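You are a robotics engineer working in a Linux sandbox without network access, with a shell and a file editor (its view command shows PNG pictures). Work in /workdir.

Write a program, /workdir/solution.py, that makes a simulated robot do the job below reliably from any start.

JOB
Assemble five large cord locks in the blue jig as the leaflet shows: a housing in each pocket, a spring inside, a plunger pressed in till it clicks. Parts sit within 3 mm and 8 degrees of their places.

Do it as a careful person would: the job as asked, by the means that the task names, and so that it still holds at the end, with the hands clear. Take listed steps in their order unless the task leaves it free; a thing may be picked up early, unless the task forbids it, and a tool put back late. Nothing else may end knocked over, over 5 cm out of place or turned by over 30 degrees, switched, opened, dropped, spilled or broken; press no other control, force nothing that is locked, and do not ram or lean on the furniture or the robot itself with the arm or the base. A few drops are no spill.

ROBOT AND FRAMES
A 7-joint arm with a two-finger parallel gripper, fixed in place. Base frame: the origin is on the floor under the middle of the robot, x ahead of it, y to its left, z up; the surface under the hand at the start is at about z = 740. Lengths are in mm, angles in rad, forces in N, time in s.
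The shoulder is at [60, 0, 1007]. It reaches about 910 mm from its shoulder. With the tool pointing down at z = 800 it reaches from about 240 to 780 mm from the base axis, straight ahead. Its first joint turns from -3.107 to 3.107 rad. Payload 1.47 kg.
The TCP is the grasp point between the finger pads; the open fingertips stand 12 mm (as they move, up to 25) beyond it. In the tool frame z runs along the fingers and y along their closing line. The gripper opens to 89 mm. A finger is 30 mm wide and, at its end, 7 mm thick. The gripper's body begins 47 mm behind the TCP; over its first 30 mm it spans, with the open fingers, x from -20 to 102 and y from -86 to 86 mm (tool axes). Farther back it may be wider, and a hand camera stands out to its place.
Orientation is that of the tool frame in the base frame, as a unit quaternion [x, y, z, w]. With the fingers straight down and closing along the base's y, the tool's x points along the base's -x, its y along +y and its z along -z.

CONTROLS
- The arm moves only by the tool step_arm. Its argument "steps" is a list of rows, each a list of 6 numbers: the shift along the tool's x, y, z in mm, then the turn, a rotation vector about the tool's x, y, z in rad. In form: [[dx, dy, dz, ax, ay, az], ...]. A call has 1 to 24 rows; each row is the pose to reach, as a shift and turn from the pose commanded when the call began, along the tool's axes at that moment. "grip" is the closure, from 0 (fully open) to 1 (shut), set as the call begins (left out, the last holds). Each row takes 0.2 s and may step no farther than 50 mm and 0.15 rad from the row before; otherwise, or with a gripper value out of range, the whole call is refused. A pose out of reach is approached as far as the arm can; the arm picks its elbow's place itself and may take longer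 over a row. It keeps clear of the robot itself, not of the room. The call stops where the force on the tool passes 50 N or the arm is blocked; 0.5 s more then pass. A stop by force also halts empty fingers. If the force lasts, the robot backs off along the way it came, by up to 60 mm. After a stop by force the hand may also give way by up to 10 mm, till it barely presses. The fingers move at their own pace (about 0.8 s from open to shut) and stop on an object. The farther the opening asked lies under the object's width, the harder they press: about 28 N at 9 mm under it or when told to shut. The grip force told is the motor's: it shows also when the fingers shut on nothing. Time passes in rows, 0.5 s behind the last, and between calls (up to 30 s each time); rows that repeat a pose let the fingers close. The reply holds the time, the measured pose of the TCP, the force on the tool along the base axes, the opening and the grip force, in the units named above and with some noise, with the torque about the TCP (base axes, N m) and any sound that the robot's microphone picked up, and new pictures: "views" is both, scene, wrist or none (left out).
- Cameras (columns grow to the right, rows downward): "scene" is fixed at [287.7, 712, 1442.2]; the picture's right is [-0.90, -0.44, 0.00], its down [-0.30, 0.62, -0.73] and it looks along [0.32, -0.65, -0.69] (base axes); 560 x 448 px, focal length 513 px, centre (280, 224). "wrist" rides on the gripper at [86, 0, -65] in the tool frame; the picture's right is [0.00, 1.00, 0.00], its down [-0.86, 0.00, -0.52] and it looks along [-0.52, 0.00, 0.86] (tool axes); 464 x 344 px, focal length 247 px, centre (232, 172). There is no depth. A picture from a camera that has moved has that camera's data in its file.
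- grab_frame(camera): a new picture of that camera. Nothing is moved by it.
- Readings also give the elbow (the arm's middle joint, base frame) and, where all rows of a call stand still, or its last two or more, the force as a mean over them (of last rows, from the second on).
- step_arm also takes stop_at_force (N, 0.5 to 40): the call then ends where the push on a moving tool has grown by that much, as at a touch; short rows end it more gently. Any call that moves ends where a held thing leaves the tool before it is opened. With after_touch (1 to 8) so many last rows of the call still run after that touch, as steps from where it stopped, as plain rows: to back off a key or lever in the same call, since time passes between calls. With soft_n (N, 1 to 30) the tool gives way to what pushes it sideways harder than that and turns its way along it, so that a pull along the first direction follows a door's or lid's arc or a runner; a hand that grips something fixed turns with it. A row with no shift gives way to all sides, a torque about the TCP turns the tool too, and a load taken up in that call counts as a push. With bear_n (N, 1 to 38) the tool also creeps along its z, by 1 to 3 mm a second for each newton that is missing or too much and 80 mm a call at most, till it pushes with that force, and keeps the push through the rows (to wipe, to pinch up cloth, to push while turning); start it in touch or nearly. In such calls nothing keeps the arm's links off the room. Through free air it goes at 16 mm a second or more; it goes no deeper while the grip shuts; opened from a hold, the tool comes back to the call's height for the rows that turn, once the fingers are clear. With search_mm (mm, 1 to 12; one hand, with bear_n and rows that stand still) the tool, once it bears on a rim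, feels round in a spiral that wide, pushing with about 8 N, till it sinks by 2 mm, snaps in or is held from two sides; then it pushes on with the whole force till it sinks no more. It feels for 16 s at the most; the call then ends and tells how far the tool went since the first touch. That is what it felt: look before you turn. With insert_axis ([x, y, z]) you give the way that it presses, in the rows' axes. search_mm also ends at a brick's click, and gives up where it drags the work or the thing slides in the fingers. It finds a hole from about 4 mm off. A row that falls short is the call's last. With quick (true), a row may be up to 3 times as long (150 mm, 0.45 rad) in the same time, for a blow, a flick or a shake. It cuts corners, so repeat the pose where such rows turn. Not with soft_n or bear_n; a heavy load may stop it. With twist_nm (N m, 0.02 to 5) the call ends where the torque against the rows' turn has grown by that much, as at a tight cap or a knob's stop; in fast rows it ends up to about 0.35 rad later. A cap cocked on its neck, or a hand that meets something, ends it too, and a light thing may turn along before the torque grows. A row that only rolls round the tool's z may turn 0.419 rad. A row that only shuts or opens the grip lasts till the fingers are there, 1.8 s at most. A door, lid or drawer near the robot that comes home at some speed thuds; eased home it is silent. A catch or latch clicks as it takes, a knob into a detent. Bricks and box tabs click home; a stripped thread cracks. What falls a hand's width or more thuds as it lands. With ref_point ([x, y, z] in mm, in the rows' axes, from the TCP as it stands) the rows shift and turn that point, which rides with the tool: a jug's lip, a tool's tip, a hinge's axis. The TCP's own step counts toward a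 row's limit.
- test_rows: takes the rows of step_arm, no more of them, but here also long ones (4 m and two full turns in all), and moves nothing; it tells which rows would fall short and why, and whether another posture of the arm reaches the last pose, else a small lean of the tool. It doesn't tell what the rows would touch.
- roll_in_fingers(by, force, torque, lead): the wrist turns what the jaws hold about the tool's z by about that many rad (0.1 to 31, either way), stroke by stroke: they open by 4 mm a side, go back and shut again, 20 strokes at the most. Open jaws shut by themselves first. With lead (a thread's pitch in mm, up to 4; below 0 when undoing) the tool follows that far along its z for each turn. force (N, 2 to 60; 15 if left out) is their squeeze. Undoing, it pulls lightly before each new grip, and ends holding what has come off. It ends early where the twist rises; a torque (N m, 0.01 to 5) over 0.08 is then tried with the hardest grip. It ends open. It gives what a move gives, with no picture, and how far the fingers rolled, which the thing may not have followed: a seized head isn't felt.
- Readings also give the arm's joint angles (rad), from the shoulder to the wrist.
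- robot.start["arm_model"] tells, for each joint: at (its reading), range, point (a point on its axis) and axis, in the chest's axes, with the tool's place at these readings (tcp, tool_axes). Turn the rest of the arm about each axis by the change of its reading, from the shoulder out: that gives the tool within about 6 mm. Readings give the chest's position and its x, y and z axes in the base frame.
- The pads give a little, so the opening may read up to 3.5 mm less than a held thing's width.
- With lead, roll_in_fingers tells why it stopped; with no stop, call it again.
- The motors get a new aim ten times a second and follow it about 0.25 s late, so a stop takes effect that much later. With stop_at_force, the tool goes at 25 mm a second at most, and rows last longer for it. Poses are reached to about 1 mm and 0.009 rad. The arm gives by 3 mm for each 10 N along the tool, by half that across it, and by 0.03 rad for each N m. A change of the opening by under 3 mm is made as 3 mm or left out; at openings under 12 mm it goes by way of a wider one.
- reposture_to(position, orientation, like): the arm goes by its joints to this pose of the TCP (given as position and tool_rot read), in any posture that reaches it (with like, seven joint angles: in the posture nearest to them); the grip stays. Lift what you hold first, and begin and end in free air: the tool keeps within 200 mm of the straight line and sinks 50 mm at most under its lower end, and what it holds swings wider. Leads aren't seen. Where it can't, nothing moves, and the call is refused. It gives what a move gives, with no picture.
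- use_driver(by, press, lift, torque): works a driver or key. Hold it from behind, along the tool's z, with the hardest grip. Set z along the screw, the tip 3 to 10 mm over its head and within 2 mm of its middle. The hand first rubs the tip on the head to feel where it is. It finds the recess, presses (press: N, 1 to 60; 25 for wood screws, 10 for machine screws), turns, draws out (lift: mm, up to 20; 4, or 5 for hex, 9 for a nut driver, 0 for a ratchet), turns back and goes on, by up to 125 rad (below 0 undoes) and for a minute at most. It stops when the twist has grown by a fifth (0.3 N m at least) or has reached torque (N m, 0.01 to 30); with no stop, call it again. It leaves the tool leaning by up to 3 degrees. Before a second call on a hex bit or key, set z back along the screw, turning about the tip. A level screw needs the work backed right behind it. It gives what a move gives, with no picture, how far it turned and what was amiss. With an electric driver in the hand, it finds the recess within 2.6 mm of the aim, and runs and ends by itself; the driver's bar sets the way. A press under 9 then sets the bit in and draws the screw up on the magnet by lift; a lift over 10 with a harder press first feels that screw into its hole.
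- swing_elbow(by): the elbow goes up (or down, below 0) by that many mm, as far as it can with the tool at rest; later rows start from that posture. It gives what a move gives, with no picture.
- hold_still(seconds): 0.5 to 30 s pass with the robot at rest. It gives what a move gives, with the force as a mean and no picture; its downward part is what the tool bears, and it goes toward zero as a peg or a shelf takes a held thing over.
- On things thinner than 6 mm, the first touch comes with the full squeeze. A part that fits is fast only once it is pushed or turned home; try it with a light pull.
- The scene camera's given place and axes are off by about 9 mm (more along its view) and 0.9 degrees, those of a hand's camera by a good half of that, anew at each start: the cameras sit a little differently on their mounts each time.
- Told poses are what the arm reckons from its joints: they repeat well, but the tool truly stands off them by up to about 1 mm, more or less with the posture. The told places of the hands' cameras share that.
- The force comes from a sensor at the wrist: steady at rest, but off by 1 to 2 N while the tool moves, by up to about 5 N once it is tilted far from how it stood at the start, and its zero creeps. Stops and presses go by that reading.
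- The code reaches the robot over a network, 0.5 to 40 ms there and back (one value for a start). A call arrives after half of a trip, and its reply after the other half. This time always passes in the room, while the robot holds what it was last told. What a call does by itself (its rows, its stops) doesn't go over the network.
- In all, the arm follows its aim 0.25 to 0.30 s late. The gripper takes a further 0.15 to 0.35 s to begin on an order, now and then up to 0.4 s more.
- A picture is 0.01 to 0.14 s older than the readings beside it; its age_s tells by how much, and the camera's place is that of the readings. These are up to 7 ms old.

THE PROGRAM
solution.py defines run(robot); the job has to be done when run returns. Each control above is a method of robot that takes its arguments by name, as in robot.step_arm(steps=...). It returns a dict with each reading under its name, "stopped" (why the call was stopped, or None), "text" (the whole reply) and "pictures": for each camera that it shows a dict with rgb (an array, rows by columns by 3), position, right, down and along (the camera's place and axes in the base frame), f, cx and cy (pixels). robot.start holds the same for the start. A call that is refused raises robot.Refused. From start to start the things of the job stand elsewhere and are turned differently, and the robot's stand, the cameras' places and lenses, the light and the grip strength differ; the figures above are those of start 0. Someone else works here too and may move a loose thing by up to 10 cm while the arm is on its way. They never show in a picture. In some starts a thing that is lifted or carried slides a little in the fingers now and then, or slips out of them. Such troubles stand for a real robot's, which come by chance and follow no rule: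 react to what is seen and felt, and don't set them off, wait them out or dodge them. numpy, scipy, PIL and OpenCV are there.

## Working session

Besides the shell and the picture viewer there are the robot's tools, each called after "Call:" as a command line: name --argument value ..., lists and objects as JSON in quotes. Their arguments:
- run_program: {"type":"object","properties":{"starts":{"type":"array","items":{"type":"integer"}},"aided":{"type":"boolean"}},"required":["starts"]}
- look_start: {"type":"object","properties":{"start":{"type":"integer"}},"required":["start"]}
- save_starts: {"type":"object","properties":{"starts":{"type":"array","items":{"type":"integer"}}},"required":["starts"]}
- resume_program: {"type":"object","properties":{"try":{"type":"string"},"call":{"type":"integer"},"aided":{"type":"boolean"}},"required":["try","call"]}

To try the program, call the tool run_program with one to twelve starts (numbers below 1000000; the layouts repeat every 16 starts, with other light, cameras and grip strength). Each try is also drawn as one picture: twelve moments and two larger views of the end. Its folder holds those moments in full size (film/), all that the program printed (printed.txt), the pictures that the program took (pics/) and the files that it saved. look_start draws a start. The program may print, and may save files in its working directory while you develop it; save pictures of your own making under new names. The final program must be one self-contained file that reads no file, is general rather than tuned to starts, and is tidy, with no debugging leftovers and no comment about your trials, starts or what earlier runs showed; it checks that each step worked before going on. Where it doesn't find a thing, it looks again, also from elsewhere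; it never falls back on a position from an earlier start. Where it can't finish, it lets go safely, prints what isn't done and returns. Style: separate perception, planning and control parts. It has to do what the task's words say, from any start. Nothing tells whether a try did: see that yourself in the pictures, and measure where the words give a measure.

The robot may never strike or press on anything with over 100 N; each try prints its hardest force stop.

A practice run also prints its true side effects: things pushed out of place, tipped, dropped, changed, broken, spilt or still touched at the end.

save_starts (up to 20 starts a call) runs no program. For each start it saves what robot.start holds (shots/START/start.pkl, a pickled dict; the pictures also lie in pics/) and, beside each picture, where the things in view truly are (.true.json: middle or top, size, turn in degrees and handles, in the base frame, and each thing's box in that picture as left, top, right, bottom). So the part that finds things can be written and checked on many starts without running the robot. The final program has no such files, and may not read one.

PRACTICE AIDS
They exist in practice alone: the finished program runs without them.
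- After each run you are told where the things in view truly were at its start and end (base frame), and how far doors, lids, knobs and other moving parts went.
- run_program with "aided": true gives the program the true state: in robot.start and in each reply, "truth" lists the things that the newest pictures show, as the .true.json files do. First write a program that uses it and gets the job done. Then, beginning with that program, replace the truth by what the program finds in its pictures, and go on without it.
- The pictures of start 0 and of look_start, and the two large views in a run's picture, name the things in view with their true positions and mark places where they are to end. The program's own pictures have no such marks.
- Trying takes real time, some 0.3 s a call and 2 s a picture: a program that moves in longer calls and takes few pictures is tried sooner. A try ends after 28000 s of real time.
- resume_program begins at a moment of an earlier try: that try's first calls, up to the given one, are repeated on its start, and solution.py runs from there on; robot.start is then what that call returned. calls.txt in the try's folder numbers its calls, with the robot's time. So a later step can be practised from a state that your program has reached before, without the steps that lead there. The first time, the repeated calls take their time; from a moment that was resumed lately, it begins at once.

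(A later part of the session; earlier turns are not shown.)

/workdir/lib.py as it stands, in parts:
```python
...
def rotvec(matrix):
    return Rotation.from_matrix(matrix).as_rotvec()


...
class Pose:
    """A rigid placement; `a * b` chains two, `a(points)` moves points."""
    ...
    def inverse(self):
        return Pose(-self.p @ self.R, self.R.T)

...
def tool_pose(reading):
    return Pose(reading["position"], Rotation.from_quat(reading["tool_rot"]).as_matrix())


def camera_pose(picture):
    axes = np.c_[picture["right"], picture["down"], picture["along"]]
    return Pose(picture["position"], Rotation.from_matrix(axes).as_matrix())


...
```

```bash
cd /workdir && cat src/00_head.py src/10_geometry.py src/15_shapes.py src/20_views.py
```

```text
"""Assemble five large cord locks in the blue jig (lengths in mm, angles in rad, forces in N).

Perception  finds the jig, calibrates the hand camera on it and on the fingers,
            and fits models of the parts to the pictures.
Planning    picks grasps, places to regrasp and routes, over a height map of the bench.
Control     moves, grips, inserts and presses, and checks each step before the next.
"""

import itertools
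import math
from functools import cached_property

import cv2
import numpy as np
from scipy.spatial.transform import Rotation
# ======================================================================
# Geometry
# ======================================================================

UP = np.array([0.0, 0.0, 1.0])


def rot(vector):
    """Rotation matrix of a rotation vector."""
    return cv2.Rodrigues(np.asarray(vector, float))[0]


def rotvec(matrix):
    return Rotation.from_matrix(matrix).as_rotvec()


def rot_x(angle):
    return rot([angle, 0, 0])


def rot_y(angle):
    return rot([0, angle, 0])


def rot_z(angle):
    return rot([0, 0, angle])


def unit(vector):
    return vector / np.linalg.norm(vector, axis=-1, keepdims=True)


def heading(vector):
    return math.atan2(vector[1], vector[0])


def wrap(angle, period=2 * math.pi):
    return (angle + period / 2) % period - period / 2


def hand_axes(yaw, tilt=0.0):
    """Tool orientation with the camera's side toward `yaw`; with a positive
    tilt the fingers point that way too and the camera rides on top."""
    return rot_z(yaw) @ rot_y(-tilt) @ np.diag([1.0, -1.0, -1.0])


def box(xs, ys, zs):
    return np.array([[x, y, z] for x in xs for y in ys for z in zs], float)


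class Pose:
    """A rigid placement; `a * b` chains two, `a(points)` moves points."""

    def __init__(self, p=(0, 0, 0), R=np.eye(3)):
        self.p, self.R = np.array(p, float), np.array(R, float)

    def __call__(self, points):
        return np.asarray(points) @ self.R.T + self.p

    def __mul__(self, other):
        return Pose(self(other.p), self.R @ other.R)

    def inverse(self):
        return Pose(-self.p @ self.R, self.R.T)

    def shifted(self, shift):
        return Pose(self.p + shift, self.R)

    def nudged(self, step):
        """Shifted by step[:3] and turned about its own origin by step[3:]."""
        return Pose(self.p + step[:3], rot(step[3:6]) @ self.R)

    def gap(self, other):
        """The step that `nudged` needs to get to the other pose."""
        return np.r_[other.p - self.p, rotvec(other.R @ self.R.T)]
# ======================================================================
# Shapes of the things and of the hand
# ======================================================================

TABLE_Z = 740.0                      # about; the jig's fit gives the true height
JIG_SIZE = (235.0, 40.0, 22.0)
POCKET_XS = (-92.0, -46.0, 0.0, 46.0, 92.0)
POCKET_SIZE = (29.7, 19.4)
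POCKET_FLOOR = 6.0                   # heights are above the table
POCKET_CHAMFER = 2.0
BAR_HEIGHT = 12.0
MOUTH_HEIGHT = 42.0                  # of a seated housing
PLUNGER_TOP = 54.0                   # of a plunger that rests on its spring
FULL_OPENING = 89.0
FINGER_HALF_WIDTH = 15.7


def loft(rings, power=2.0, count=16):
    """Vertices of stacked superellipses, each (z, half width, half thickness)."""
    t = np.arange(count) * 2 * math.pi / count
    c, s = (np.sign(v) * np.abs(v) ** (2 / power) for v in (np.cos(t), np.sin(t)))
    return np.vstack([np.c_[a * c, b * s, np.full(count, z)] for z, a, b in rings])


def slab(levels, half_thickness):
    """Vertices of a flat piece whose outline is given as (z, half width)."""
    return np.vstack([box((-w, w), (-half_thickness, half_thickness), (z,)) for z, w in levels])


class Kind:
    """A kind of part, as convex pieces about its middle: x is its width, y its
    thickness and z points up in the finished lock."""

    def __init__(self, name, pieces, rests):
        self.name, self.pieces = name, pieces
        self.vertices = np.vstack(pieces)
        self.size = np.ptp(self.vertices, axis=0)
        self.rests = rests           # name -> orientation in which it can rest

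    def lift(self, R):
        """How high its middle is when it rests in this orientation."""
        return -(self.vertices @ R[2]).min()


UPRIGHT, ON_FACE, ON_EDGE, UPSIDE_DOWN = np.eye(3), rot_x(math.pi / 2), rot_y(math.pi / 2), rot_x(math.pi)

HOUSING = Kind("housing", [loft(
    [(-18, 8.6, 6.1), (-15, 10.8, 7.9), (-10, 12.95, 8.45), (-4, 13.9, 8.85), (2, 14.1, 8.95),
     (8, 13.65, 8.95), (14, 12.0, 8.55), (18, 10.5, 7.5)], power=4.4, count=24)],
    {"upright": UPRIGHT, "on its face": ON_FACE, "on its edge": ON_EDGE, "upside down": UPSIDE_DOWN})
SPRING = Kind("spring", [loft([(-9, 4.4, 4.4), (9, 4.4, 4.4)])],
              {"upright": UPRIGHT, "on its face": ON_FACE})
PLUNGER = Kind("plunger", [
    slab([(15.5, 2.6), (14.6, 5.7), (13.4, 6.55), (-10.5, 6.55)], 4.35),
    slab([(-8, 6.55), (-10.5, 6.9)], 4.35),
    loft([(-10, 2.35, 2.35), (-13.5, 2.35, 2.35), (-15.5, 1.25, 1.25)], count=8)],
    {"on its face": ON_FACE, "on its edge": ON_EDGE, "upright": UPRIGHT, "upside down": UPSIDE_DOWN})


class Part:
    def __init__(self, kind, pose, score=0.0):
        self.kind, self.pose, self.score = kind, pose, score

    @property
    def vertices(self):
        return self.pose(self.kind.vertices)


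def finger_reach(opening):
    """How far the fingertips stand beyond the TCP: they move on an arc."""
    return float(np.interp(opening, (0, 8, 18, 27, 36, 53, 62, 71, 89),
                           (24.2, 24.9, 24.95, 24.75, 24.2, 22.0, 20.4, 18.0, 11.8)))


def finger_pieces(opening):
    """Convex pieces of both fingers in the tool frame: plate, pad, rib and link."""
    w = FINGER_HALF_WIDTH
    pieces = [box((-w, w), (1.8, 7.0), (0, -41)),
              np.vstack([box((-w + 0.4, w - 0.4), (0, 1.8), (-2.5, -38)), box((-w + 2.4, w - 2.4), (0, 1.8), (0,))]),
              box((-7.3, 7.3), (7.0, 14.2), (-17.5, -41)),
              np.vstack([box((-19, 19), (4, 18), (-41,)), box((-19, 19), (-6, 26), (-80,))])]
    root = np.array([0, 0.514 * opening, finger_reach(opening)])
    return [(piece + root) * (1, side, 1) for side in (-1, 1) for piece in pieces]


def box_skin(xs, ys, zs, step):
    """Points that cover the faces of a box."""
    axes = [np.linspace(a, b, max(2, math.ceil(abs(b - a) / step) + 1)) for a, b in (xs, ys, zs)]
    points = box(*axes)
    return points[np.any([(points[:, i] == a[0]) | (points[:, i] == a[-1]) for i, a in enumerate(axes)], axis=0)]


def finger_points(opening, step=2.5):
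    """Points on the ends of the fingers, in the tool frame."""
    w = FINGER_HALF_WIDTH
    one = np.vstack([box_skin((-w, w), (0, 7.2), (0, -30), step), box_skin((-7.5, 7.5), (7.2, 14.4), (-17.5, -30), step)])
    one += (0, 0.514 * opening, finger_reach(opening))
    return np.vstack([one, one * (1, -1, 1)])


def body_points(opening):
    """Points on the rest of the hand and on its camera, in the tool frame."""
    root, wide, tip = opening / 2 + 20, max(opening / 2 + 42, 56), finger_reach(opening)
    return np.vstack([box_skin((-19, 19), (-root, root), (tip - 30, -47), 12),
                      box_skin((-22, 22), (-wide, wide), (-47, -77), 15),
                      box_skin((-40, 40), (-58, 58), (-77, -160), 20),
                      box_skin((-15, 15), (-17, 17), (-30, 0), 10) @ rot_y(-0.54).T + (86, 0, -65),
                      box_skin((40, 95), (-8, 8), (-90, -135), 15)])
# ======================================================================
# Perception: pictures and outlines
# ======================================================================

def sample(image, uv, outside=0.0):
    """The image's values at points of any array shape."""
    flat = np.asarray(uv, np.float32).reshape(-1, 2)
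    grid = np.zeros((-(-max(len(flat), 1) // 256) * 256, 2), np.float32)
    grid[:len(flat)] = flat
    values = cv2.remap(image, grid.reshape(-1, 256, 2), None, cv2.INTER_LINEAR,
                       borderMode=cv2.BORDER_CONSTANT, borderValue=outside)
    return values.ravel()[:len(flat)].reshape(np.shape(uv)[:-1])


def disc(size):
    return cv2.getStructuringElement(cv2.MORPH_ELLIPSE, (size, size))


def ramp(values, zero, one):
    return np.clip((values - zero) / (one - zero), 0, 1).astype(np.float32)


def paint_hull(image, uv, value):
    cv2.fillConvexPoly(image, cv2.convexHull(np.round(np.asarray(uv) * 16).astype(np.int32)), value, cv2.LINE_8, 4)


class Camera:
    """The hand camera's mounting: as told, and the correction found for it."""

    def __init__(self, start):
        self.fix = Pose()
        self.mounts = []
        self.note(start)

    def note(self, reading):
        self.mounts.append(tool_pose(reading).inverse() * camera_pose(reading["pictures"]["wrist"]))
        steps = [self.mounts[0].gap(mount) for mount in self.mounts]
        self.told_mount = self.mounts[0].nudged(np.mean(steps, axis=0))

    @property
    def mount(self):
        return self.told_mount * self.fix


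def tool_pose(reading):
    return Pose(reading["position"], Rotation.from_quat(reading["tool_rot"]).as_matrix())


def camera_pose(picture):
    axes = np.c_[picture["right"], picture["down"], picture["along"]]
    return Pose(picture["position"], Rotation.from_matrix(axes).as_matrix())


class View:
    """A picture, the place it was taken from and the maps made from it."""

    def __init__(self, picture, camera=None, opening=None):
        self.rgb, self.f = picture["rgb"], picture["f"]
        self.centre = np.array([picture["cx"], picture["cy"]]) - 0.5
        self.told, self.camera, self.opening = camera_pose(picture), camera, opening
        self.size = self.rgb.shape[1::-1]

    @property
    def pose(self):
        return self.told * self.camera.fix if self.camera else self.told

    @property
    def tool(self):
        return self.told * self.camera.told_mount.inverse()

    def project(self, points, pose=None):
        pose = pose or self.pose
        local = (points - pose.p) @ pose.R
        return local[..., :2] / np.maximum(local[..., 2:], 5.0) * self.f + self.centre

    def on_plane(self, uv, z):
        """The points at height z that these pixels show."""
        pose = self.pose
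        rays = np.c_[(uv - self.centre) / self.f, np.ones(len(uv))] @ pose.R.T
        return pose.p + rays * ((z - pose.p[2]) / np.minimum(rays[:, 2], -1e-3))[:, None]

    def homography(self, origin, x_step, y_step):
        """From the cells of a flat grid to pixels."""
        pose = self.pose
        lens = np.array([[self.f, 0, self.centre[0]], [0, self.f, self.centre[1]], [0, 0, 1]])
        return lens @ pose.R.T @ np.c_[x_step, y_step, origin - pose.p]

    def scale(self, point):
        """Pixels to a mm at that point."""
        pose = self.pose
        return self.f / max((point - pose.p) @ pose.R[:, 2], 20.0)

    @cached_property
    def unmasked(self):
        """1 where the hand hides nothing."""
        mask = np.ones(self.rgb.shape[:2], np.uint8)
        if self.camera:
            for piece in finger_pieces(self.opening):
                paint_hull(mask, self.project(piece, self.camera.mount), 0)
        return cv2.erode(mask, disc(5)).astype(np.float32)

    @cached_property
    def colour(self):
        """The picture as shares of the bare table's colour nearby."""
        image = self.rgb.astype(np.float32) + 1
        small = cv2.resize(image, None, fx=0.25, fy=0.25, interpolation=cv2.INTER_AREA)
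        value = small.max(axis=2)
        pale = (small.min(axis=2) > 0.62 * value) & (value > 0.7 * np.percentile(value, 70))
        typical = np.median(small[pale] if pale.any() else small.reshape(-1, 3), axis=0)
        share = small / typical
        bare = (np.ptp(share, axis=2) < 0.12) & (share.mean(axis=2) > 0.7) & (share.mean(axis=2) < 1.4)
        weight = cv2.GaussianBlur(bare.astype(np.float32), (0, 0), 7)[..., None]
        level = (cv2.GaussianBlur(small * bare[..., None], (0, 0), 7) + 0.03 * typical) / (weight + 0.03)
        return image / cv2.resize(level, self.size)

    @cached_property
    def value(self):
        return self.colour.max(axis=2)

    @cached_property
    def blueness(self):
        return self.colour[..., 2] - self.colour[..., 0]

    @cached_property
    def blue(self):
        r, g, b = cv2.split(cv2.GaussianBlur(self.colour, (0, 0), 0.7))
        return ((b - r > 0.35 * b) & (b - r > 0.12) & (b > g)).astype(np.uint8)


def outline(pieces, spacing):
    """Points on the joint outline of projected convex pieces. Each lies between
    vertices i and j (counted through all pieces), the share w along; returns
    i, j, w and the outward normals."""
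    hulls = []
    for uv in pieces:
        order = cv2.convexHull(uv.astype(np.float32), returnPoints=False)[:, 0]
        sides = np.roll(uv[order], -1, axis=0) - uv[order]
        lengths = np.linalg.norm(sides, axis=1) + 1e-9
        hulls.append((order, lengths, np.c_[sides[:, 1], -sides[:, 0]] / lengths[:, None]))
    found, first = [], 0
    for uv, (order, lengths, normals) in zip(pieces, hulls):
        ends = np.cumsum(lengths)
        along = np.arange(spacing / 2, ends[-1], spacing)
        side = np.searchsorted(ends, along)
        i, j, w = order[side], np.roll(order, -1)[side], (1 - (ends[side] - along) / lengths[side])[:, None]
        probes = uv[i] * (1 - w) + uv[j] * w + 0.7 * normals[side]
        free = np.ones(len(side), bool)
        for other, (other_order, _, other_normals) in zip(pieces, hulls):
            if other is not uv:
                free &= (probes @ other_normals.T - (other[other_order] * other_normals).sum(axis=1)).max(axis=1) > 0
        found.append((i[free] + first, j[free] + first, w[free], normals[side][free]))
        first += len(uv)
    return [np.concatenate(column) for column in zip(*found)]


def outline_points(view, pieces, spacing, pose=None):
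    """The points of the pieces that make their outline, and its normals."""
    i, j, w, normals = outline([view.project(piece, pose) for piece in pieces], spacing)
    vertices = np.vstack(pieces)
    return vertices[i] * (1 - w) + vertices[j] * w, normals


def find_edges(image, uv, normals, reach):
    """Where the image rises most along each normal, within `reach` pixels, and how steeply."""
    steps = np.arange(-reach - 1, reach + 1.01, 0.5)
    across = normals[:, ::-1] * (-1, 1)
    lines = uv[:, None] + normals[:, None] * steps[:, None]
    profile = sum(sample(image, lines + k * across[:, None], np.nan) for k in (-1, 0, 1)) / 3
    slope, steps = np.nan_to_num(profile[:, 2:] - profile[:, :-2]), steps[2:-2]
    before, middle, after = slope[:, :-2], slope[:, 1:-1], slope[:, 2:]
    merit = np.where((middle >= after) & (middle > before), middle * np.exp(-0.6 * (steps / reach) ** 2), 0)
    best = merit.argmax(axis=1)
    a, b, c = (values[np.arange(len(uv)), best] for values in (before, middle, after))
    offset = steps[best] + np.clip(0.25 * (a - c) / np.minimum(a - 2 * b + c, -1e-6), -0.25, 0.25)
    return uv + normals * offset[:, None], np.where(merit.max(axis=1, initial=0) > 0, b, 0)


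class EdgeMatch:
    """Points of a model, each with the edge that was found near it in a view."""

    def __init__(self, view, points, uv, normals, image, reach, least):
        found, strength = find_edges(image, uv, normals, reach)
        good = strength > least
        self.view, self.points, self.normals, self.found = view, points[good], normals[good], found[good]
        self.asked = len(points)

    def errors(self, pose, camera=None):
        return ((self.view.project(pose(self.points), camera) - self.found) * self.normals).sum(axis=1)


def solve(errors, start, spread):
    """Robust least squares by a few Gauss-Newton steps; errors well over `spread` count little."""
    x = np.array(start, float)
    for _ in range(4):
        now = errors(x)
        slopes = np.array([(errors(x + 1e-4 * step) - now) / 1e-4 for step in np.eye(len(x))]).T
        weight = 1 / (1 + (now / spread) ** 2)
        x -= np.linalg.solve(slopes.T * weight @ slopes + 1e-6 * np.eye(len(x)), slopes.T @ (weight * now))
    return x
```

```bash
cd /workdir && cat src/22_jig.py src/24_bench.py src/30_kinematics.py src/40_arm.py t_jig.py
```

```text
# ======================================================================
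# Perception: the jig, and the camera's mounting
# ======================================================================

JIG_CORNERS = box(*[(-s / 2, s / 2) for s in JIG_SIZE[:2]], (0, JIG_SIZE[2]))


def spot_jig(view, shoulder):
    """The jig's frame, roughly, from one picture, or None. The frame stands on
    the table, with x along the jig and y away from the robot."""
    count, labels = cv2.connectedComponents(cv2.morphologyEx(view.blue, cv2.MORPH_CLOSE, disc(5)))
    best = None
    for label in range(1, count):
        uv = np.argwhere(labels == label)[:, ::-1]
        if len(uv) < 150 or np.any(uv == 0) or np.any(uv == np.array(view.size) - 1):
            continue
        points = view.on_plane(uv, TABLE_Z + 0.7 * JIG_SIZE[2])[:, :2]
        middle, sides, angle = cv2.minAreaRect(points.astype(np.float32))
        if 195 < max(sides) < 300 and 30 < min(sides) < 95 and np.linalg.norm(middle - shoulder[:2]) < 950:
            if best is None or len(uv) > best[0]:
                best = len(uv), middle, math.radians(angle + (90 if sides[0] < sides[1] else 0))
    if best is None:
        return None
    frame = Pose([*best[1], TABLE_Z], rot_z(best[2]))
    return frame if frame.R[:, 1] @ (frame.p - shoulder) > 0 else frame * Pose(R=rot_z(math.pi))


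def jig_edges(view, jig, reach, pockets):
    """Matches for the jig's outline, and for the far rims of the pockets."""
    points, normals = outline_points(view, [jig(JIG_CORNERS)], 5)
    uv = view.project(points)
    shown = (sample(view.unmasked, uv) > 0.99) & (sample(view.value, uv + 3 * normals) > 0.55)
    matches = [EdgeMatch(view, jig.inverse()(points[shown]), uv[shown], normals[shown], -view.blueness, reach, 0.06)]
    if pockets:
        eye, points, inward = jig.inverse()(view.pose.p), [], []
        for x in POCKET_XS:
            for axis, side in itertools.product((0, 1), (-1, 1)):
                normal, along = -side * np.eye(3)[axis], np.eye(3)[1 - axis] * POCKET_SIZE[1 - axis]
                rim = np.array([x, 0, JIG_SIZE[2] - POCKET_CHAMFER]) - normal * POCKET_SIZE[axis] / 2
                if unit(eye - rim) @ normal > 0.15:
                    points += [(rim + t * along, rim + (t + 0.01) * along) for t in np.linspace(-0.35, 0.35, 5)]
                    inward += [rim + normal] * 5
        if points:
            points = np.array(points)
            uv, ahead = view.project(jig(points[:, 0])), view.project(jig(points[:, 1]))
            normals = unit(ahead - uv)[:, ::-1] * (-1, 1)
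            normals *= np.sign(((view.project(jig(np.array(inward))) - uv) * normals).sum(axis=1))[:, None]
            shown = sample(view.unmasked, uv) > 0.99
            matches.append(EdgeMatch(view, points[shown, 0], uv[shown], normals[shown], -view.value, reach, 0.05))
    return matches


def finger_edges(view, reach):
    """Matches for the outline of the fingers' ends."""
    mount, ends = view.camera.mount, finger_pieces(view.opening)
    points, normals = outline_points(view, ends[:3] + ends[4:7], 2, mount)
    uv = view.project(points, mount)
    shown = (points[:, 2] > finger_reach(view.opening) - 15) & (sample(view.value, uv + 5 * normals) > 0.6)
    return EdgeMatch(view, points[shown], uv[shown], normals[shown], view.value, reach, 0.1)


def moved_level(pose, step):
    """The pose shifted by step[:3] and turned about the vertical by step[3] hundredths of a rad."""
    return pose.nudged(np.r_[step[:3], 0, 0, step[3] / 100])


def fit_blue(views, jig, camera):
    """A first fit of jig and camera to the extent of the blue blob in each view."""
    ways = np.array([[math.cos(a), math.sin(a)] for a in np.arange(16) * math.pi / 8])
    extents = []
    for view in views:
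        count, labels = cv2.connectedComponents(cv2.morphologyEx(view.blue, cv2.MORPH_CLOSE, disc(7)))
        guess = np.zeros(labels.shape, np.uint8)
        paint_hull(guess, view.project(jig(JIG_CORNERS)), 1)
        overlap = np.bincount(labels[guess > 0], minlength=count)[1:]
        if overlap.size and overlap.max() > 0.1 * guess.sum():
            uv = np.argwhere(labels == 1 + overlap.argmax())[:, ::-1]
            extents.append((view, (uv @ ways.T).max(axis=0)))

    def errors(x):
        corners, fix = moved_level(jig, x[6:])(JIG_CORNERS), camera.fix.nudged(x[:6] * SMALL_TURNS)
        misses = [(view.project(corners, view.told * fix) @ ways.T).max(axis=0) - extent for view, extent in extents]
        return np.concatenate(misses + [x[:3] / 3, x[3:6], x[8:9] / 3])

    x = np.zeros(10)
    for spread in (30, 8, 2):
        x = solve(errors, x, spread)
    camera.fix = camera.fix.nudged(x[:6] * SMALL_TURNS)
    return moved_level(jig, x[6:])


SMALL_TURNS = np.array([1, 1, 1, 0.01, 0.01, 0.01])


def calibrate(views, jig, camera):
    """Fits the camera's mounting and the jig's frame to views of the empty jig
    from several sides. Returns the frame and the share of edges that agree."""
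    jig = fit_blue(views, jig, camera)
    for reach, with_fingers in ((5, False), (3, False), (6, True), (3, True), (2, True)):
        for view in views:
            view.__dict__.pop("unmasked", None)
        fixed = [match for view in views for match in jig_edges(view, jig, reach, pockets=reach < 5)]
        carried = [finger_edges(view, reach) for view in views if with_fingers]

        def errors(x):
            frame, fix = moved_level(jig, x[6:]), camera.fix.nudged(x[:6] * SMALL_TURNS)
            return np.concatenate([match.errors(frame, match.view.told * fix) for match in fixed]
                                  + [match.errors(Pose(), camera.told_mount * fix) for match in carried])

        x = solve(errors, np.zeros(10), reach / 4)
        agreeing = np.sum(np.abs(errors(x)) < 1) / max(1, sum(match.asked for match in fixed + carried))
        jig, camera.fix = moved_level(jig, x[6:]), camera.fix.nudged(x[:6] * SMALL_TURNS)
    return jig, agreeing


def jig_offset(view, jig):
    """How far the jig seems shifted as seen from this posture of the arm."""
    shift = np.zeros(3)
    for reach in (3, 2):
        matches = jig_edges(view, jig.shifted(shift), reach, pockets=True)
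        shift = solve(lambda x: np.concatenate([m.errors(jig.shifted(x)) for m in matches] + [x * 2]), shift, 1.0)
    return np.clip(shift, -2, 2)
# ======================================================================
# Perception: the bench as a height map
# ======================================================================

class Relief:
    """Heights above the table in 1 mm cells, in the jig's frame."""

    CORNER = np.array([-480.0, -340.0])
    SHAPE = (680, 960)

    def __init__(self, frame, heights=None):
        self.frame, self.into = frame, frame.inverse()
        self.heights = np.zeros(self.SHAPE, np.float32) if heights is None else heights.copy()
        self.grown = {}

    def add(self, local_points, height):
        """Raise the cells under these points' hull to that height."""
        cover = np.zeros(self.SHAPE, np.float32)
        paint_hull(cover, local_points[:, :2] - self.CORNER, float(height))
        np.maximum(self.heights, cover, out=self.heights)
        self.grown = {}

    def with_parts(self, parts):
        relief = Relief(self.frame, self.heights)
        for part in parts:
            points = self.into(part.vertices)
            top = points[:, 2].max()
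            relief.add(points[points[:, 2] > top - 3], top)
            relief.add(points, max(top - 3, 0) if part.kind is HOUSING else top)
        return relief

    def under(self, points, margin=0):
        """The height of the ground under base-frame points, the highest within `margin`."""
        if margin not in self.grown:
            self.grown[margin] = cv2.dilate(self.heights, disc(2 * margin + 1))
        cells = np.round(self.into(points)[..., :2] - self.CORNER).astype(int)
        return self.frame.p[2] + self.grown[margin][np.clip(cells[..., 1], 0, self.SHAPE[0] - 1),
                                                    np.clip(cells[..., 0], 0, self.SHAPE[1] - 1)]

    def headroom(self, points, margin=0):
        return float((points[:, 2] - self.under(points, margin)).min())

    def homography(self, view, height, cell=1.0):
        return view.homography(self.frame([*self.CORNER, height]), self.frame.R[:, 0] * cell, self.frame.R[:, 1] * cell)


def rectangle(x, y, length, width, angle=0.0):
    return Pose([x, y, 0], rot_z(angle))(box((-length / 2, length / 2), (-width / 2, width / 2), (0,)))


def jig_relief(jig):
    relief = Relief(jig)
    relief.add(JIG_CORNERS, JIG_SIZE[2])
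    for x in POCKET_XS:
        for grow, height in ((1.0, JIG_SIZE[2] - 1), (-1.0, POCKET_FLOOR)):
            corners = rectangle(x, 0, POCKET_SIZE[0] + grow, POCKET_SIZE[1] + grow)
            paint_hull(relief.heights, corners[:, :2] - relief.CORNER, height)
    for side in (-1, 1):             # the tabs that it is screwed down by
        relief.add(rectangle(side * (JIG_SIZE[0] / 2 + 8), 0, 16, 20), 2)
        relief.add(rectangle(side * (JIG_SIZE[0] / 2 + 8), 0, 7, 7), 4)
    return relief


def leaflet_wall():
    """The leaflets lean back behind the work; the hand keeps out of there."""
    behind = np.arange(Relief.SHAPE[0], dtype=np.float32) + Relief.CORNER[1] - 192
    return np.clip(behind / 0.36, 0, 280).astype(np.float32)[:, None]


def blind_relief(frame):
    """What to keep above while the bench hasn't been looked over yet."""
    relief = Relief(frame)
    relief.heights[:] = 125
    relief.heights[:, np.abs(np.arange(Relief.SHAPE[1]) + Relief.CORNER[0]) < 330] = 48
    np.maximum(relief.heights, leaflet_wall(), out=relief.heights)
    return relief
# ======================================================================
# Planning: postures and routes
# ======================================================================

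class Kinematics:
    """The arm's joints: which posture reaches a pose, and which one the
    controller, moving its joints as little as it can, gets to along a way."""

    LEVER = np.array([1, 1, 1, 250.0, 250.0, 250.0])
    SWIVEL_COST = np.array([0, 0, 1.0, 0, 0.35, 0, 0.03])

    def __init__(self, start):
        model = start["arm_model"]
        chest = Pose(start["chest position"], np.array(start["chest axes"]).T)
        self.at = np.array(model["at"])
        self.low, self.high = np.array(model["range"]).T
        self.points = chest(model["point"])
        self.axes = unit(np.array(model["axis"]) @ chest.R.T)
        self.tool = chest * Pose(model["tcp"], np.array(model["tool_axes"]).T)
        self.shoulder, elbow, wrist = self.points[[1, 3, 4]]
        self.stretch = np.linalg.norm(elbow - self.shoulder) + np.linalg.norm(wrist - elbow) - 4
        wrist = self.tool.inverse()(wrist)
        self.wrist_aside, self.wrist_back = math.hypot(wrist[0], wrist[1]), wrist[2]

    def forward(self, joints):
        """The tool's pose, the places of the joints and the Jacobian."""
        R, p = np.eye(3), np.zeros(3)
        axes, points = np.empty((7, 3)), np.empty((7, 3))
        for i, turn in enumerate(joints - self.at):
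            axes[i], points[i] = R @ self.axes[i], R @ self.points[i] + p
            R = R @ rot(self.axes[i] * turn)
            p = points[i] - R @ self.points[i]
        tool = Pose(p, R) * self.tool
        return tool, points, np.c_[np.cross(axes, tool.p - points), axes].T * self.LEVER[:, None]

    def outward(self, point):
        return heading(np.asarray(point)[:2] - self.shoulder[:2])

    def may_reach(self, pose):
        x, y, z = (self.shoulder - pose.p) @ pose.R
        return math.hypot(math.hypot(x, y) - self.wrist_aside, z - self.wrist_back) < self.stretch

    def awkwardness(self, joints):
        return float(self.SWIVEL_COST @ joints ** 2 + 12 * (self.past_comfort(joints) ** 2).sum())

    def past_comfort(self, joints):
        return joints - np.clip(joints, self.low + 0.45, self.high - 0.45)

    def converge(self, joints, goal, steps, ease=0.0):
        """Joints that reach the goal, or None; `ease` slides them toward comfort."""
        for k in range(steps):
            tool, points, jacobian = self.forward(joints)
            miss = tool.gap(goal) * self.LEVER
            easing = ease if k < steps - 8 else 0.0
            if np.abs(miss).max() < 0.3 and not easing:
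                within = np.all(joints > self.low + 0.1) and np.all(joints < self.high - 0.1)
                return joints if within and np.linalg.norm(points[4] - self.shoulder) < self.stretch + 1 else None
            wish = -easing * (self.SWIVEL_COST * joints + 12 * self.past_comfort(joints))
            wish = np.clip(wish, -0.3, 0.3)
            step = wish + jacobian.T @ np.linalg.solve(jacobian @ jacobian.T + 4 * np.eye(6), miss - jacobian @ wish)
            joints = joints + step * min(1.0, 0.4 / (np.abs(step).max() + 1e-9))
        return None

    def posture(self, pose):
        """An easy, elbow-up posture for the pose, or None."""
        if not self.may_reach(pose):
            return None
        turn = self.outward(pose([0, 0, self.wrist_back]))
        roll = wrap(turn - heading(np.cross(UP, pose.R[:, 1])))
        best = None
        for swivel in (0.0, 0.8, -0.8):
            last = np.clip(wrap(roll - 0.5 * swivel), -2.6, 2.6)
            joints = self.converge(np.array([turn - 0.7 * swivel, 0.5, swivel, 1.7, 0, 0.8, last]), pose, 30, 0.6)
            if joints is not None and (best is None or self.awkwardness(joints) < self.awkwardness(best)):
                best = joints
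            if best is not None and self.awkwardness(best) < 0.5:
                break
        return best if best is not None and self.awkwardness(best) < 2.2 else None

    def follow(self, joints, start, goal):
        """The postures along the straight way, or None where it can't be gone."""
        postures = []
        for pose in between(start, goal, 20.0, 0.07):
            before, joints = joints, self.converge(joints, pose, 8)
            if joints is None or np.abs(joints - before).max() > 0.35:
                return None
            postures.append(joints)
        return postures

    def link_points(self, joints):
        """Points on the underside of the forearm and the wrist."""
        points = self.forward(joints)[1]
        centres = np.array([points[3], (points[3] + points[4]) / 2, points[4], (points[4] + points[6]) / 2, points[6]])
        around = 55 * unit(box((-1, 0, 1), (-1, 0, 1), (-1, -0.1)))
        return (centres[:, None] + around).reshape(-1, 3)


class Router:
    """Finds ways for the hand that keep clear of what stands on the bench."""

    def __init__(self, kinematics):
        self.kinematics = kinematics

    def clear(self, postures, relief, load):
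        for joints in postures:
            tool = self.kinematics.forward(joints)[0]
            if relief.headroom(np.vstack([tool(load), self.kinematics.link_points(joints)]), 8) < 6:
                return False
        return True

    def routes(self, joints, start, goal, relief, load, then=None):
        """Ways up, across and down, the lowest first. Each is a list of legs
        (pose, posture); a leg without a posture is a straight line. `load` has
        the points of the hand and of what it holds, `then` is a pose to go on to."""
        arm = self.kinematics
        end = arm.posture(then or goal)
        if end is None:
            return
        if then is not None:
            end = (arm.follow(end, then, goal) or [end])[-1]
        for height in TABLE_Z + np.array([0, 60, 85, 110, 140, 180, 240, 320]):
            first, second = (pose.shifted(UP * max(0.0, height - pose.p[2])) for pose in (start, goal))
            rise = arm.follow(joints, start, first)
            if rise is None:
                continue
            across = arm.follow(rise[-1], first, second)
            sink = across and arm.follow(across[-1], second, goal)
            if sink and arm.awkwardness(sink[-1]) < arm.awkwardness(end) + 0.35 \
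                    and (then is None or arm.follow(sink[-1], goal, then)) and self.clear(across[::2], relief, load):
                yield [(first, None), (second, None), (goal, None)]
            back = arm.follow(end, goal, second)
            if back and height >= TABLE_Z + 110:
                sweep = np.linspace(rise[-1], back[-1], 4 + int(np.abs(back[-1] - rise[-1]).max() / 0.08))
                if self.clear(sweep, relief, np.vstack([load, load + (0, 0, 15)])):
                    yield [(first, None), (second, back[-1]), (goal, None)]

    def viewpoint(self, target, eye, relief, mount, yaw=None, above_centre=0.17):
        """A pose from which the hand camera, at `eye` or drawn back from there
        as far as need be, has the target in view over the open fingers."""
        arm = self.kinematics
        outward = arm.outward(target)
        load = np.vstack([finger_points(FULL_OPENING, 8), body_points(FULL_OPENING)])
        look_angle = math.atan2(-mount.R[0, 2], mount.R[2, 2])
        for back, up in ((0, 0), (0, 25), (35, 0), (35, 30), (70, 10), (70, 50), (110, 20), (150, 30), (200, 50), (200, 130)):
            place = eye - back * rot_z(outward)[:, 0] + up * UP
            for facing in ([] if yaw is None else [yaw]) + [outward]:
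                ray = (target - place) @ rot_z(facing)
                R = hand_axes(facing, look_angle + math.atan2(ray[0], -ray[2]) - above_centre)
                pose = Pose(place - R @ mount.p, R)
                joints = arm.posture(pose) if relief.headroom(pose(load), 8) > 8 else None
                if joints is not None and self.clear([joints], relief, load):
                    return pose
        return None
# ======================================================================
# Control: the arm
# ======================================================================

class Arm:
    """Straight moves, touches and grips; it keeps count of the commanded pose,
    from which the robot measures its rows."""

    def __init__(self, robot):
        self.robot = robot
        self.reading = robot.start
        self.aim = self.pose

    @property
    def pose(self):
        return tool_pose(self.reading)

    @property
    def joints(self):
        return np.array(self.reading["joint angles"])

    @property
    def opening(self):
        return self.reading["opening"]

    @property
    def force(self):
        return np.array(self.reading["force"])

    def rows(self, poses):
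        steps = [self.aim.gap(pose) for pose in poses]
        return [[float(v) for v in np.r_[s[:3] @ self.aim.R, s[3:] @ self.aim.R]] for s in steps]

    def run_rows(self, poses, **options):
        """Go through the poses; True if nothing stopped the tool on the way."""
        for k in range(0, len(poses), 24):
            part = poses[k:k + 24]
            start = self.aim
            self.reading = self.robot.step_arm(steps=self.rows(part), **options)
            self.aim = part[-1]
            miss = self.pose.gap(self.aim)
            if self.reading["stopped"] or np.linalg.norm(miss[:3]) > 12 or np.linalg.norm(miss[3:]) > 0.08:
                self.aim = self.pose
                way = part[-1].p - start.p
                if "row's line" in self.reading["text"] and np.linalg.norm(way) > 1:
                    way = unit(way)
                    self.aim = Pose(start.p + way * (way @ (self.pose.p - start.p)), start.R)
                return False
        return True

    def line(self, goal, mm=40.0, rad=0.13, rest=0, **options):
        return self.run_rows(between(self.aim, goal, mm, rad) + [goal] * rest, **options)

    def settle(self, tolerance=0.5):
        """Take out what the readings still show between the tool and its aim."""
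        goal = self.aim
        for _ in range(4):
            miss = self.pose.gap(goal)
            if np.linalg.norm(miss[:2]) < tolerance and abs(miss[2]) < 1.5 * tolerance \
                    and np.linalg.norm(miss[3:]) < 0.008:
                break
            self.run_rows([goal.nudged(0.7 * miss)] * 2)
            self.aim = goal

    def feel(self, shift, force, mm=1.0):
        """Move by `shift` till the push has grown by `force`; True at a touch."""
        return not self.line(self.aim.shifted(shift), mm=mm, stop_at_force=force)

    def swing(self, goal, joints):
        """Go by the joints; True if the tool got there."""
        quaternion = Rotation.from_matrix(goal.R).as_quat()
        try:
            self.reading = self.robot.reposture_to(
                position=goal.p.tolist(), orientation=quaternion.tolist(), like=joints.tolist())
        except self.robot.Refused:
            return False
        arrived = not self.reading["stopped"] and np.linalg.norm(self.pose.p - goal.p) < 8
        self.aim = goal if arrived else self.pose
        return arrived

    def open_to(self, width):
        grip = float(np.clip(1 - width / FULL_OPENING, 0, 1))
        self.reading = self.robot.step_arm(steps=[[0] * 6], grip=grip)

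    def rest(self, seconds=0.5):
        self.reading = self.robot.hold_still(seconds=seconds)


def between(start, goal, mm, rad):
    """Evenly spaced poses on the straight way from start (left out) to goal."""
    step = start.gap(goal)
    count = max(1, math.ceil(np.linalg.norm(step[:3]) / mm), math.ceil(np.linalg.norm(step[3:]) / rad))
    return [start.nudged(step * k / count) for k in range(1, count + 1)]
from lib import *
import pickle,time
np.set_printoptions(suppress=True,linewidth=200,precision=2)
for i in range(16):
    s=pickle.load(open(f'shots/{i}/start.pkl','rb')); k=Kinematics(s)
    j=spot_jig(View(s['pictures']['scene']),k.shoulder)
    print(i,None if j is None else (j.p,round(math.degrees(heading(j.R[:,1])),1)))
s=pickle.load(open('shots/0/start.pkl','rb')); cam=Camera(s); k=Kinematics(s)
L=pickle.load(open('runs/003_start0/log.pkl','rb'))
V=[View(l['pic'],cam,l['opening']) for l in L if l['tag']=='jig']
j0=spot_jig(View(s['pictures']['scene']),k.shoulder)
for sel in (range(14),(0,2,3,5,10),(1,2,4,9,10)):
    cam.fix=Pose(); t=time.time(); j,a=calibrate([V[i] for i in sel],j0,cam); print(j.p,heading(j.R[:,1]),a,cam.fix.p,np.degrees(rotvec(cam.fix.R)),time.time()-t)
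for yaw in range(-180,180,45):
  for tilt in (-40,0,50):
    t=time.time(); q=k.posture(Pose([560,100,790],hand_axes(math.radians(yaw),math.radians(tilt)))); print(yaw,tilt,q,None if q is None else round(k.awkwardness(q),2),round(time.time()-t,3))
```

```bash
cd /workdir && cat fitjig.py fitlib.py devlib.py mont.py build.sh; cat > t1.py <<'E'
from lib import *
import pickle
np.set_printoptions(suppress=True,linewidth=200,precision=2)
s=pickle.load(open('shots/0/start.pkl','rb'))
m=tool_pose(s).inverse()*camera_pose(s['pictures']['wrist']); print(m.p, np.degrees(rotvec(m.R)))
print(s.keys(), s['pictures']['wrist'].keys())
L=pickle.load(open('runs/003_start0/log.pkl','rb'))
for l in L[:20]:
    m=Pose(l['p'],l['R']).inverse()*camera_pose(l['pic']); print(l['tag'],m.p, np.degrees(rotvec(m.R)),l['opening'],l['pic']['f'])
E
python3 t1.py
```

```text
from fitlib import *
import sys
def jig_samples(v,m,g,pose):
    """returns function index descriptors: each sample = coefficients on dims"""
    L,W,H,pitch,a,b,ch=g
    p,_=v.cam(m); c=Rz(pose[2]).T@(p-np.array([pose[0],pose[1],pose[3]]))
    S=[]  # (coef matrix 3x7, tangent, outward, kind)
    def add(co,tan,out,kind): S.append((co,tan,out,kind))
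    for ax in (0,1):
        for sg in (-1,1):
            vis=sg*c[ax]>g[ax]/2
            for u in np.linspace(-.46,.46,40 if ax==1 else 7):
                for low in ((0,1) if vis else (0,)):
                    if low and ax==0: continue
                    co=np.zeros((3,7)); co[ax,ax]=sg/2; co[1-ax,1-ax]=u; co[2,2]=-low
                    out=np.zeros(3); out[ax]=sg
                    if vis and not low:
                        if (sg*c[ax]-g[ax]/2)/c[2]<.2: continue
                        add(co,np.eye(3)[1-ax],out,1)
                    else:
                        if low and (sg*c[ax]-g[ax]/2)/c[2]<.2: continue
                        add(co,np.eye(3)[1-ax],out,0)
            for k in range(-2,3):
                for u in np.linspace(-.35,.35,5):
                    co=np.zeros((3,7)); co[ax,4+ax]=sg/2; co[1-ax,5-ax]=u; co[0,3]=k; co[2,6]=-1
                    X=co@g; lean=sg*(c[ax]-X[ax])/c[2]
                    if lean>-.15: continue
                    out=np.zeros(3); out[ax]=-sg
                    add(co,np.eye(3)[1-ax],out,2)
    return [np.array(x) for x in zip(*S)]
def world(co,g,pose): return (co@g)@Rz(pose[2]).T+np.array([pose[0],pose[1],pose[3]])
def measure(v,m,g,pose,r):
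    co,tan,out,kind=jig_samples(v,m,g,pose)
    X=world(co,g,pose); R=Rz(pose[2])
    uv=v.proj(X,m); t=v.proj(X+tan@R.T,m)-uv; o=v.proj(X+out@R.T,m)-uv
    n=np.c_[-t[:,1],t[:,0]]; n/=np.linalg.norm(n,axis=1)[:,None]; n*=np.sign((n*o).sum(1))[:,None]
    blue=v.img[...,2]-v.img[...,0]
    q0,s0=find_edges(blue,uv,n,-np.ones(len(uv)),r); q1,s1=find_edges(v.img[...,2].copy(),uv,n,-np.ones(len(uv)),r)
    q=np.where((kind==0)[:,None],q0,q1); s=np.where(kind==0,s0,s1)
    ok=(s>8)&(uv[:,1]<215)
    return co[ok],n[ok],q[ok],kind[ok]
def fit(Vs,free_dims=True,g=np.array([230,38,22,44,29.5,18.5,1.5]),pose=np.array([640,180,np.pi/2,762.]),radii=(10,8,6,4,3,2,2)):
    m=np.zeros(6)
    for r in radii:
        M=[measure(v,m,g,pose,r) for v in Vs]
        def res(x):
            gg=x[10:] if free_dims else g
            return np.concatenate([((v.proj(world(co,gg,x[6:10]),x[:6])-q)*n).sum(1) for v,(co,n,q,k) in zip(Vs,M)])
        x=np.r_[m,pose,g] if free_dims else np.r_[m,pose]
        s=least_squares(res,x,loss='cauchy',f_scale=r/4,x_scale='jac'); x=s.x
        m,pose=x[:6],x[6:10]
        if free_dims: g=x[10:]
    print('med',np.median(abs(s.fun)).round(3),'m',m[:3].round(2),np.degrees(m[3:]).round(2),'pose',pose.round(3),'g',g.round(2))
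    return m,pose,g,M
if __name__=='__main__':
    L=pickle.load(open(sys.argv[1],'rb')); Vs=[V(l) for l in L if l['tag']=='jig']
    m,pose,g,M=fit(Vs)
    for v,(co,n,q,k) in zip(Vs,M):
        f=lambda x:((v.proj(world(co,g,pose+np.r_[x[0],x[1],x[3],x[2]]),m)-q)*n).sum(1)
        s=least_squares(f,np.zeros(4),loss='cauchy',f_scale=.5,x_scale='jac'); print(s.x[:3].round(2),np.degrees(s.x[3]).round(2),np.median(abs(s.fun)).round(2),[np.median(s.fun[k==j]).round(2) for j in range(3) if (k==j).any()])
    pickle.dump((m,pose,g),open('cal0.pkl','wb'))
import numpy as np,cv2,pickle
from scipy.spatial.transform import Rotation as Rot
from scipy.optimize import least_squares
from devlib import Rz,Ry,Rx,TR
C0=np.array([[0,-.8565,-.5161],[1,0,0],[0,-.5161,.8565]]); C0=Rot.from_matrix(C0).as_matrix()
T0=np.array([86.,0,-65])
class V:
    def __init__(s,l,told=True):
        p=l['pic']; s.rgb=p['rgb']; s.f=p['f']; s.c=np.array([p['cx']-.5,p['cy']-.5]); s.p=l['p']; s.R=l['R']; s.op=l['opening']
        s.tp=np.array(p['position']); s.tR=Rot.from_matrix(np.c_[p['right'],p['down'],p['along']]).as_matrix()
        s.img=s.rgb.astype(np.float32)
    def cam(s,m):
        # m: offset from told camera, in the camera frame
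        return s.tp+s.tR@m[:3], s.tR@Rot.from_rotvec(m[3:6]).as_matrix()
    def proj(s,X,m):
        p,R=s.cam(m); q=(X-p)@R
        return q[...,:2]/q[...,2:]*s.f+s.c
def find_edges(img,uv,n,pol,r):
    t=np.arange(-r-1,r+1.01,0.5,dtype=np.float32)
    tg=np.c_[-n[:,1],n[:,0]]
    P=0
    for k in (-1,0,1):
        q=(uv+k*tg)[:,None,:]+n[:,None,:]*t[None,:,None]
        P=P+cv2.remap(img,q[...,0].astype(np.float32),q[...,1].astype(np.float32),cv2.INTER_CUBIC,borderMode=cv2.BORDER_REPLICATE)/3
    g=(P[:,2:]-P[:,:-2])*np.asarray(pol).reshape(-1,1); t=t[1:-1]
    w=np.exp(-.5*(t/(r*.9))**2)
    pk=(g[:,1:-1]>=g[:,2:])&(g[:,1:-1]>g[:,:-2])
    sc=np.where(pk,g[:,1:-1]*w[1:-1],-1e9)
    k=sc.argmax(1)+1; i=np.arange(len(k))
    a,b,c=g[i,k-1],g[i,k],g[i,k+1]
    d=t[k]+.5*.5*(a-c)/np.minimum(a-2*b+c,-1e-6)
    st=np.where(sc.max(1)>0,b,0)
    h,w_=img.shape
    st[(uv[:,0]<r+2)|(uv[:,0]>w_-r-3)|(uv[:,1]<r+2)|(uv[:,1]>h-r-3)]=0
    return uv+n*np.clip(d,-r,r)[:,None],st
def hull_samples(uvs,step=2.0):
    """uvs: list of projected vertex arrays (convex pieces). returns i,j,w,n with global indices"""
    H=[cv2.convexHull(u.astype(np.float32),returnPoints=False)[:,0] for u in uvs]
    off=np.cumsum([0]+[len(u) for u in uvs]); out=[]
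    for k,(u,h) in enumerate(zip(uvs,H)):
        P=u[h]; Q=np.roll(P,-1,0); ln=np.linalg.norm(Q-P,axis=1); cs=np.r_[0,np.cumsum(ln)]
        s=np.arange(step/2,cs[-1],step); e=np.searchsorted(cs,s,side='right')-1; w=(s-cs[e])/ln[e]
        pt=P[e]+(Q-P)[e]*w[:,None]; t=(Q-P)[e]/ln[e,None]; n=np.c_[t[:,1],-t[:,0]]
        n*=np.sign(((pt-P.mean(0))*n).sum(1))[:,None]
        ok=np.ones(len(s),bool)
        for k2,(u2,h2) in enumerate(zip(uvs,H)):
            if k2!=k:
                c=u2[h2].astype(np.float32)
                ok&=np.array([cv2.pointPolygonTest(c,tuple(map(float,p)),False)<0 for p in pt+n*1.0])
        out.append((h[e][ok]+off[k],np.roll(h,-1)[e][ok]+off[k],w[ok],n[ok]))
    return [np.concatenate(x) for x in zip(*out)]
def fit_sil(items,x,model,radii,prior=None,minst=12,draw=None):
    """model(x,item)-> list of projected vertex arrays"""
    for r in radii:
        M=[]
        for it in items:
            v=it[0]; U=model(x,it); i,j,w,n=hull_samples(U); U=np.vstack(U); uv=U[i]*(1-w[:,None])+U[j]*w[:,None]
            q,s=find_edges(v.img.max(2),uv,n,np.ones(len(uv)),r); ok=s>minst
            M.append((i[ok],j[ok],w[ok,None],n[ok],q[ok]))
        def res(x):
            o=[]
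            for it,(i,j,w,n,q) in zip(items,M):
                U=np.vstack(model(x,it)); o.append(((U[i]*(1-w)+U[j]*w-q)*n).sum(1))
            if prior: o.append(prior(x))
            return np.concatenate(o)
        s=least_squares(res,x,loss='cauchy',f_scale=r/4,x_scale='jac',max_nfev=12); x=s.x
    print('med',np.median(abs(s.fun)).round(3))
    return x
def overlay(items,x,model,half=50,sc=3):
    from mont import gam
    ims=[]
    for it in items:
        U=model(x,it); i,j,w,n=hull_samples(U,1.5); U=np.vstack(U); uv=U[i]*(1-w[:,None])+U[j]*w[:,None]
        im=cv2.resize(gam(it[0].rgb[:,:,::-1]),None,fx=sc,fy=sc,interpolation=cv2.INTER_CUBIC)
        for p in ((uv+.5)*sc-.5).round().astype(int): cv2.circle(im,tuple(map(int,p)),0,(0,0,255),-1)
        if half:
            im=cv2.copyMakeBorder(im,*[half*sc]*4,cv2.BORDER_CONSTANT); c=(U.mean(0)*sc).astype(int)+half*sc
            im=im[c[1]-half*sc:c[1]+half*sc,c[0]-half*sc:c[0]+half*sc]
        ims.append(im)
    return ims
import numpy as np, pickle
from scipy.spatial.transform import Rotation as Rot
def Rz(a): return Rot.from_euler('z',a).as_matrix()
def Ry(a): return Rot.from_euler('y',a).as_matrix()
def Rx(a): return Rot.from_euler('x',a).as_matrix()
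DOWN=np.diag([-1.,1,-1])
class A:
    def __init__(s,robot): s.r=robot; s.last=robot.start; s.log=[]
    @property
    def p(s): return np.array(s.last['position'],float)
    @property
    def R(s): return Rot.from_quat(s.last['tool_rot']).as_matrix()
    def step(s,**k):
        s.last=s.r.step_arm(**k); 
        if s.last['stopped']: print('STOP',s.last['stopped'])
        return s.last
    def go(s,p,R=None,mm=45,rad=0.14,hold=0,**k):
        R=s.R if R is None else R
        for _ in range(5):
            d=s.R.T@(np.array(p,float)-s.p); w=Rot.from_matrix(s.R.T@R).as_rotvec()
            n=int(max(1,np.ceil(np.linalg.norm(d)/mm),np.ceil(np.linalg.norm(w)/rad)))
            m=min(n,24-hold)
            rows=[list(map(float,np.r_[d,w]*(i+1)/n)) for i in range(m)]
            rows+=[rows[-1]]*hold
            s.step(steps=rows,**k)
            if m==n or s.last['stopped']: break
        return s.last
    def grip(s,g): return s.step(steps=[[0]*6],grip=g)
    def snap(s,tag='',cam='wrist'):
        r=s.r.grab_frame(camera=cam)
        s.log.append(dict(tag=tag,pic=r['pictures'][cam],p=s.p,R=s.R,opening=s.last['opening'],truth=r.get('truth')))
        return r
    def say(s,t=''):
        l=s.last; print(t,l['time_s'],l['position'],'F',l['force'],'T',l['torque'],'op',l['opening'],l['grasp_force'],l['stopped'],{k:v for k,v in l.items() if 'sound' in k or 'hear' in k})
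    def save(s,name='log.pkl'): pickle.dump(s.log,open(name,'wb'))
def look_pose(target,dist,yaw,pitch):
    """tool pose so that camera axis passes through target; pitch = tool tilt about its y"""
    R=Rz(yaw)@DOWN@Ry(pitch)
    ax=R@np.array([-0.516,0,0.8565])
    c=np.array(target,float)-ax*dist
    return c-R@np.array([86,0,-65.]),R
def TR(yaw,tilt): return Rz(yaw)@Ry(-tilt)@np.diag([1.,-1,-1])
def look(target,dist,yaw,tilt,roll=0,off=(0,0)):
    R=Rz(yaw)@Rx(roll)@Ry(-tilt)@np.diag([1.,-1,-1])
    ax=R@(np.array([-0.516,0,0.8565])+off[0]*np.array([0,1,0])+off[1]*np.array([-.8565,0,-.516]))
    return np.array(target,float)-ax*dist-R@np.array([86,0,-65.]),R
def quat(R): return [float(v) for v in Rot.from_matrix(R).as_quat()]
import sys,cv2,numpy as np
def mont(ims,cols,sc=1,out='v/a.png'):
    ims=[cv2.resize(i,None,fx=sc,fy=sc,interpolation=cv2.INTER_CUBIC) if sc!=1 else i for i in ims]
    h=max(i.shape[0] for i in ims); w=max(i.shape[1] for i in ims)
    ims=[cv2.copyMakeBorder(i,0,h-i.shape[0],0,w-i.shape[1],cv2.BORDER_CONSTANT) for i in ims]
    while len(ims)%cols: ims.append(np.zeros_like(ims[0]))
    cv2.imwrite(out,np.vstack([np.hstack(ims[r:r+cols]) for r in range(0,len(ims),cols)]))
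def gam(i,g=0.6): return (255*(i/255.)**g).astype(np.uint8)
if __name__=='__main__':
    mont([cv2.imread(f) for f in sys.argv[3:]],int(sys.argv[1]),float(sys.argv[2]))
#!/bin/bash
# build.sh [extra.py] : concatenates src/*.py (+ extra) into solution.py ; lib.py is the same without extra
cd /workdir
python3 - "$@" <<'P'
import glob,sys
parts=[open(f).read().strip('\n') for f in sorted(glob.glob('src/*.py'))]
lib='\n\n\n'.join(parts)+'\n'
open('lib.py','w').write(lib)
open('solution.py','w').write(lib+''.join('\n\n'+open(f).read() for f in sys.argv[1:]))
P
[ 85.7   1.5 -65.2] [-24.32 -24.39  87.64]
dict_keys(['stopped', 'text', 'time_s', 'position', 'tool_rot', 'force', 'torque', 'opening', 'grasp_force', 'joint angles', 'elbow', 'chest position', 'chest axes', 'pictures', 'arm_model']) dict_keys(['position', 'right', 'down', 'along', 'f', 'cx', 'cy', 'age_s', 'rgb'])
finger [ 87.23  -0.97 -64.8 ] [-24.44 -24.46  87.68] 88.8 247.4
finger [ 87.23  -0.97 -64.8 ] [-24.44 -24.46  87.68] 70.8 247.4
finger [ 87.23  -0.97 -64.8 ] [-24.44 -24.46  87.68] 52.9 247.4
finger [ 87.13  -0.99 -64.8 ] [-24.44 -24.46  87.69] 36.1 247.4
finger [ 87.23  -0.97 -64.8 ] [-24.44 -24.46  87.68] 26.9 247.4
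finger [ 87.13  -0.99 -64.8 ] [-24.44 -24.46  87.68] 17.9 247.4
finger [ 87.13  -0.99 -64.8 ] [-24.44 -24.46  87.68] 8.1 247.4
finger [ 87.23  -0.97 -64.8 ] [-24.44 -24.46  87.68] 0.0 247.4
jig [ 87.22  -1.55 -64.64] [-24.43 -24.44  87.55] 88.8 247.4
jig [ 87.08  -1.42 -64.95] [-24.45 -24.43  87.59] 88.8 247.4
jig [ 86.8   -1.7  -64.28] [-24.56 -24.38  87.54] 88.8 247.4
jig [ 86.93  -0.73 -65.23] [-24.43 -24.54  87.69] 88.8 247.4
jig [ 87.46  -0.68 -64.4 ] [-24.42 -24.41  87.63] 88.8 247.4
jig [ 87.66   0.53 -64.78] [-24.34 -24.39  87.68] 88.8 247.4
jig [ 86.89   1.55 -64.99] [-24.3  -24.49  87.61] 88.8 247.4
jig [ 86.45   1.54 -65.13] [-24.38 -24.38  87.68] 88.8 247.4
jig [ 87.58  -0.47 -64.7 ] [-24.27 -24.41  87.58] 88.8 247.4
jig [ 85.88  -1.49 -65.33] [-24.49 -24.31  87.66] 88.8 247.4
jig [ 85.01  -0.91 -65.45] [-24.52 -24.29  87.64] 88.8 247.4
jig [ 84.94   0.41 -65.39] [-24.32 -24.33  87.6 ] 88.8 247.4
```

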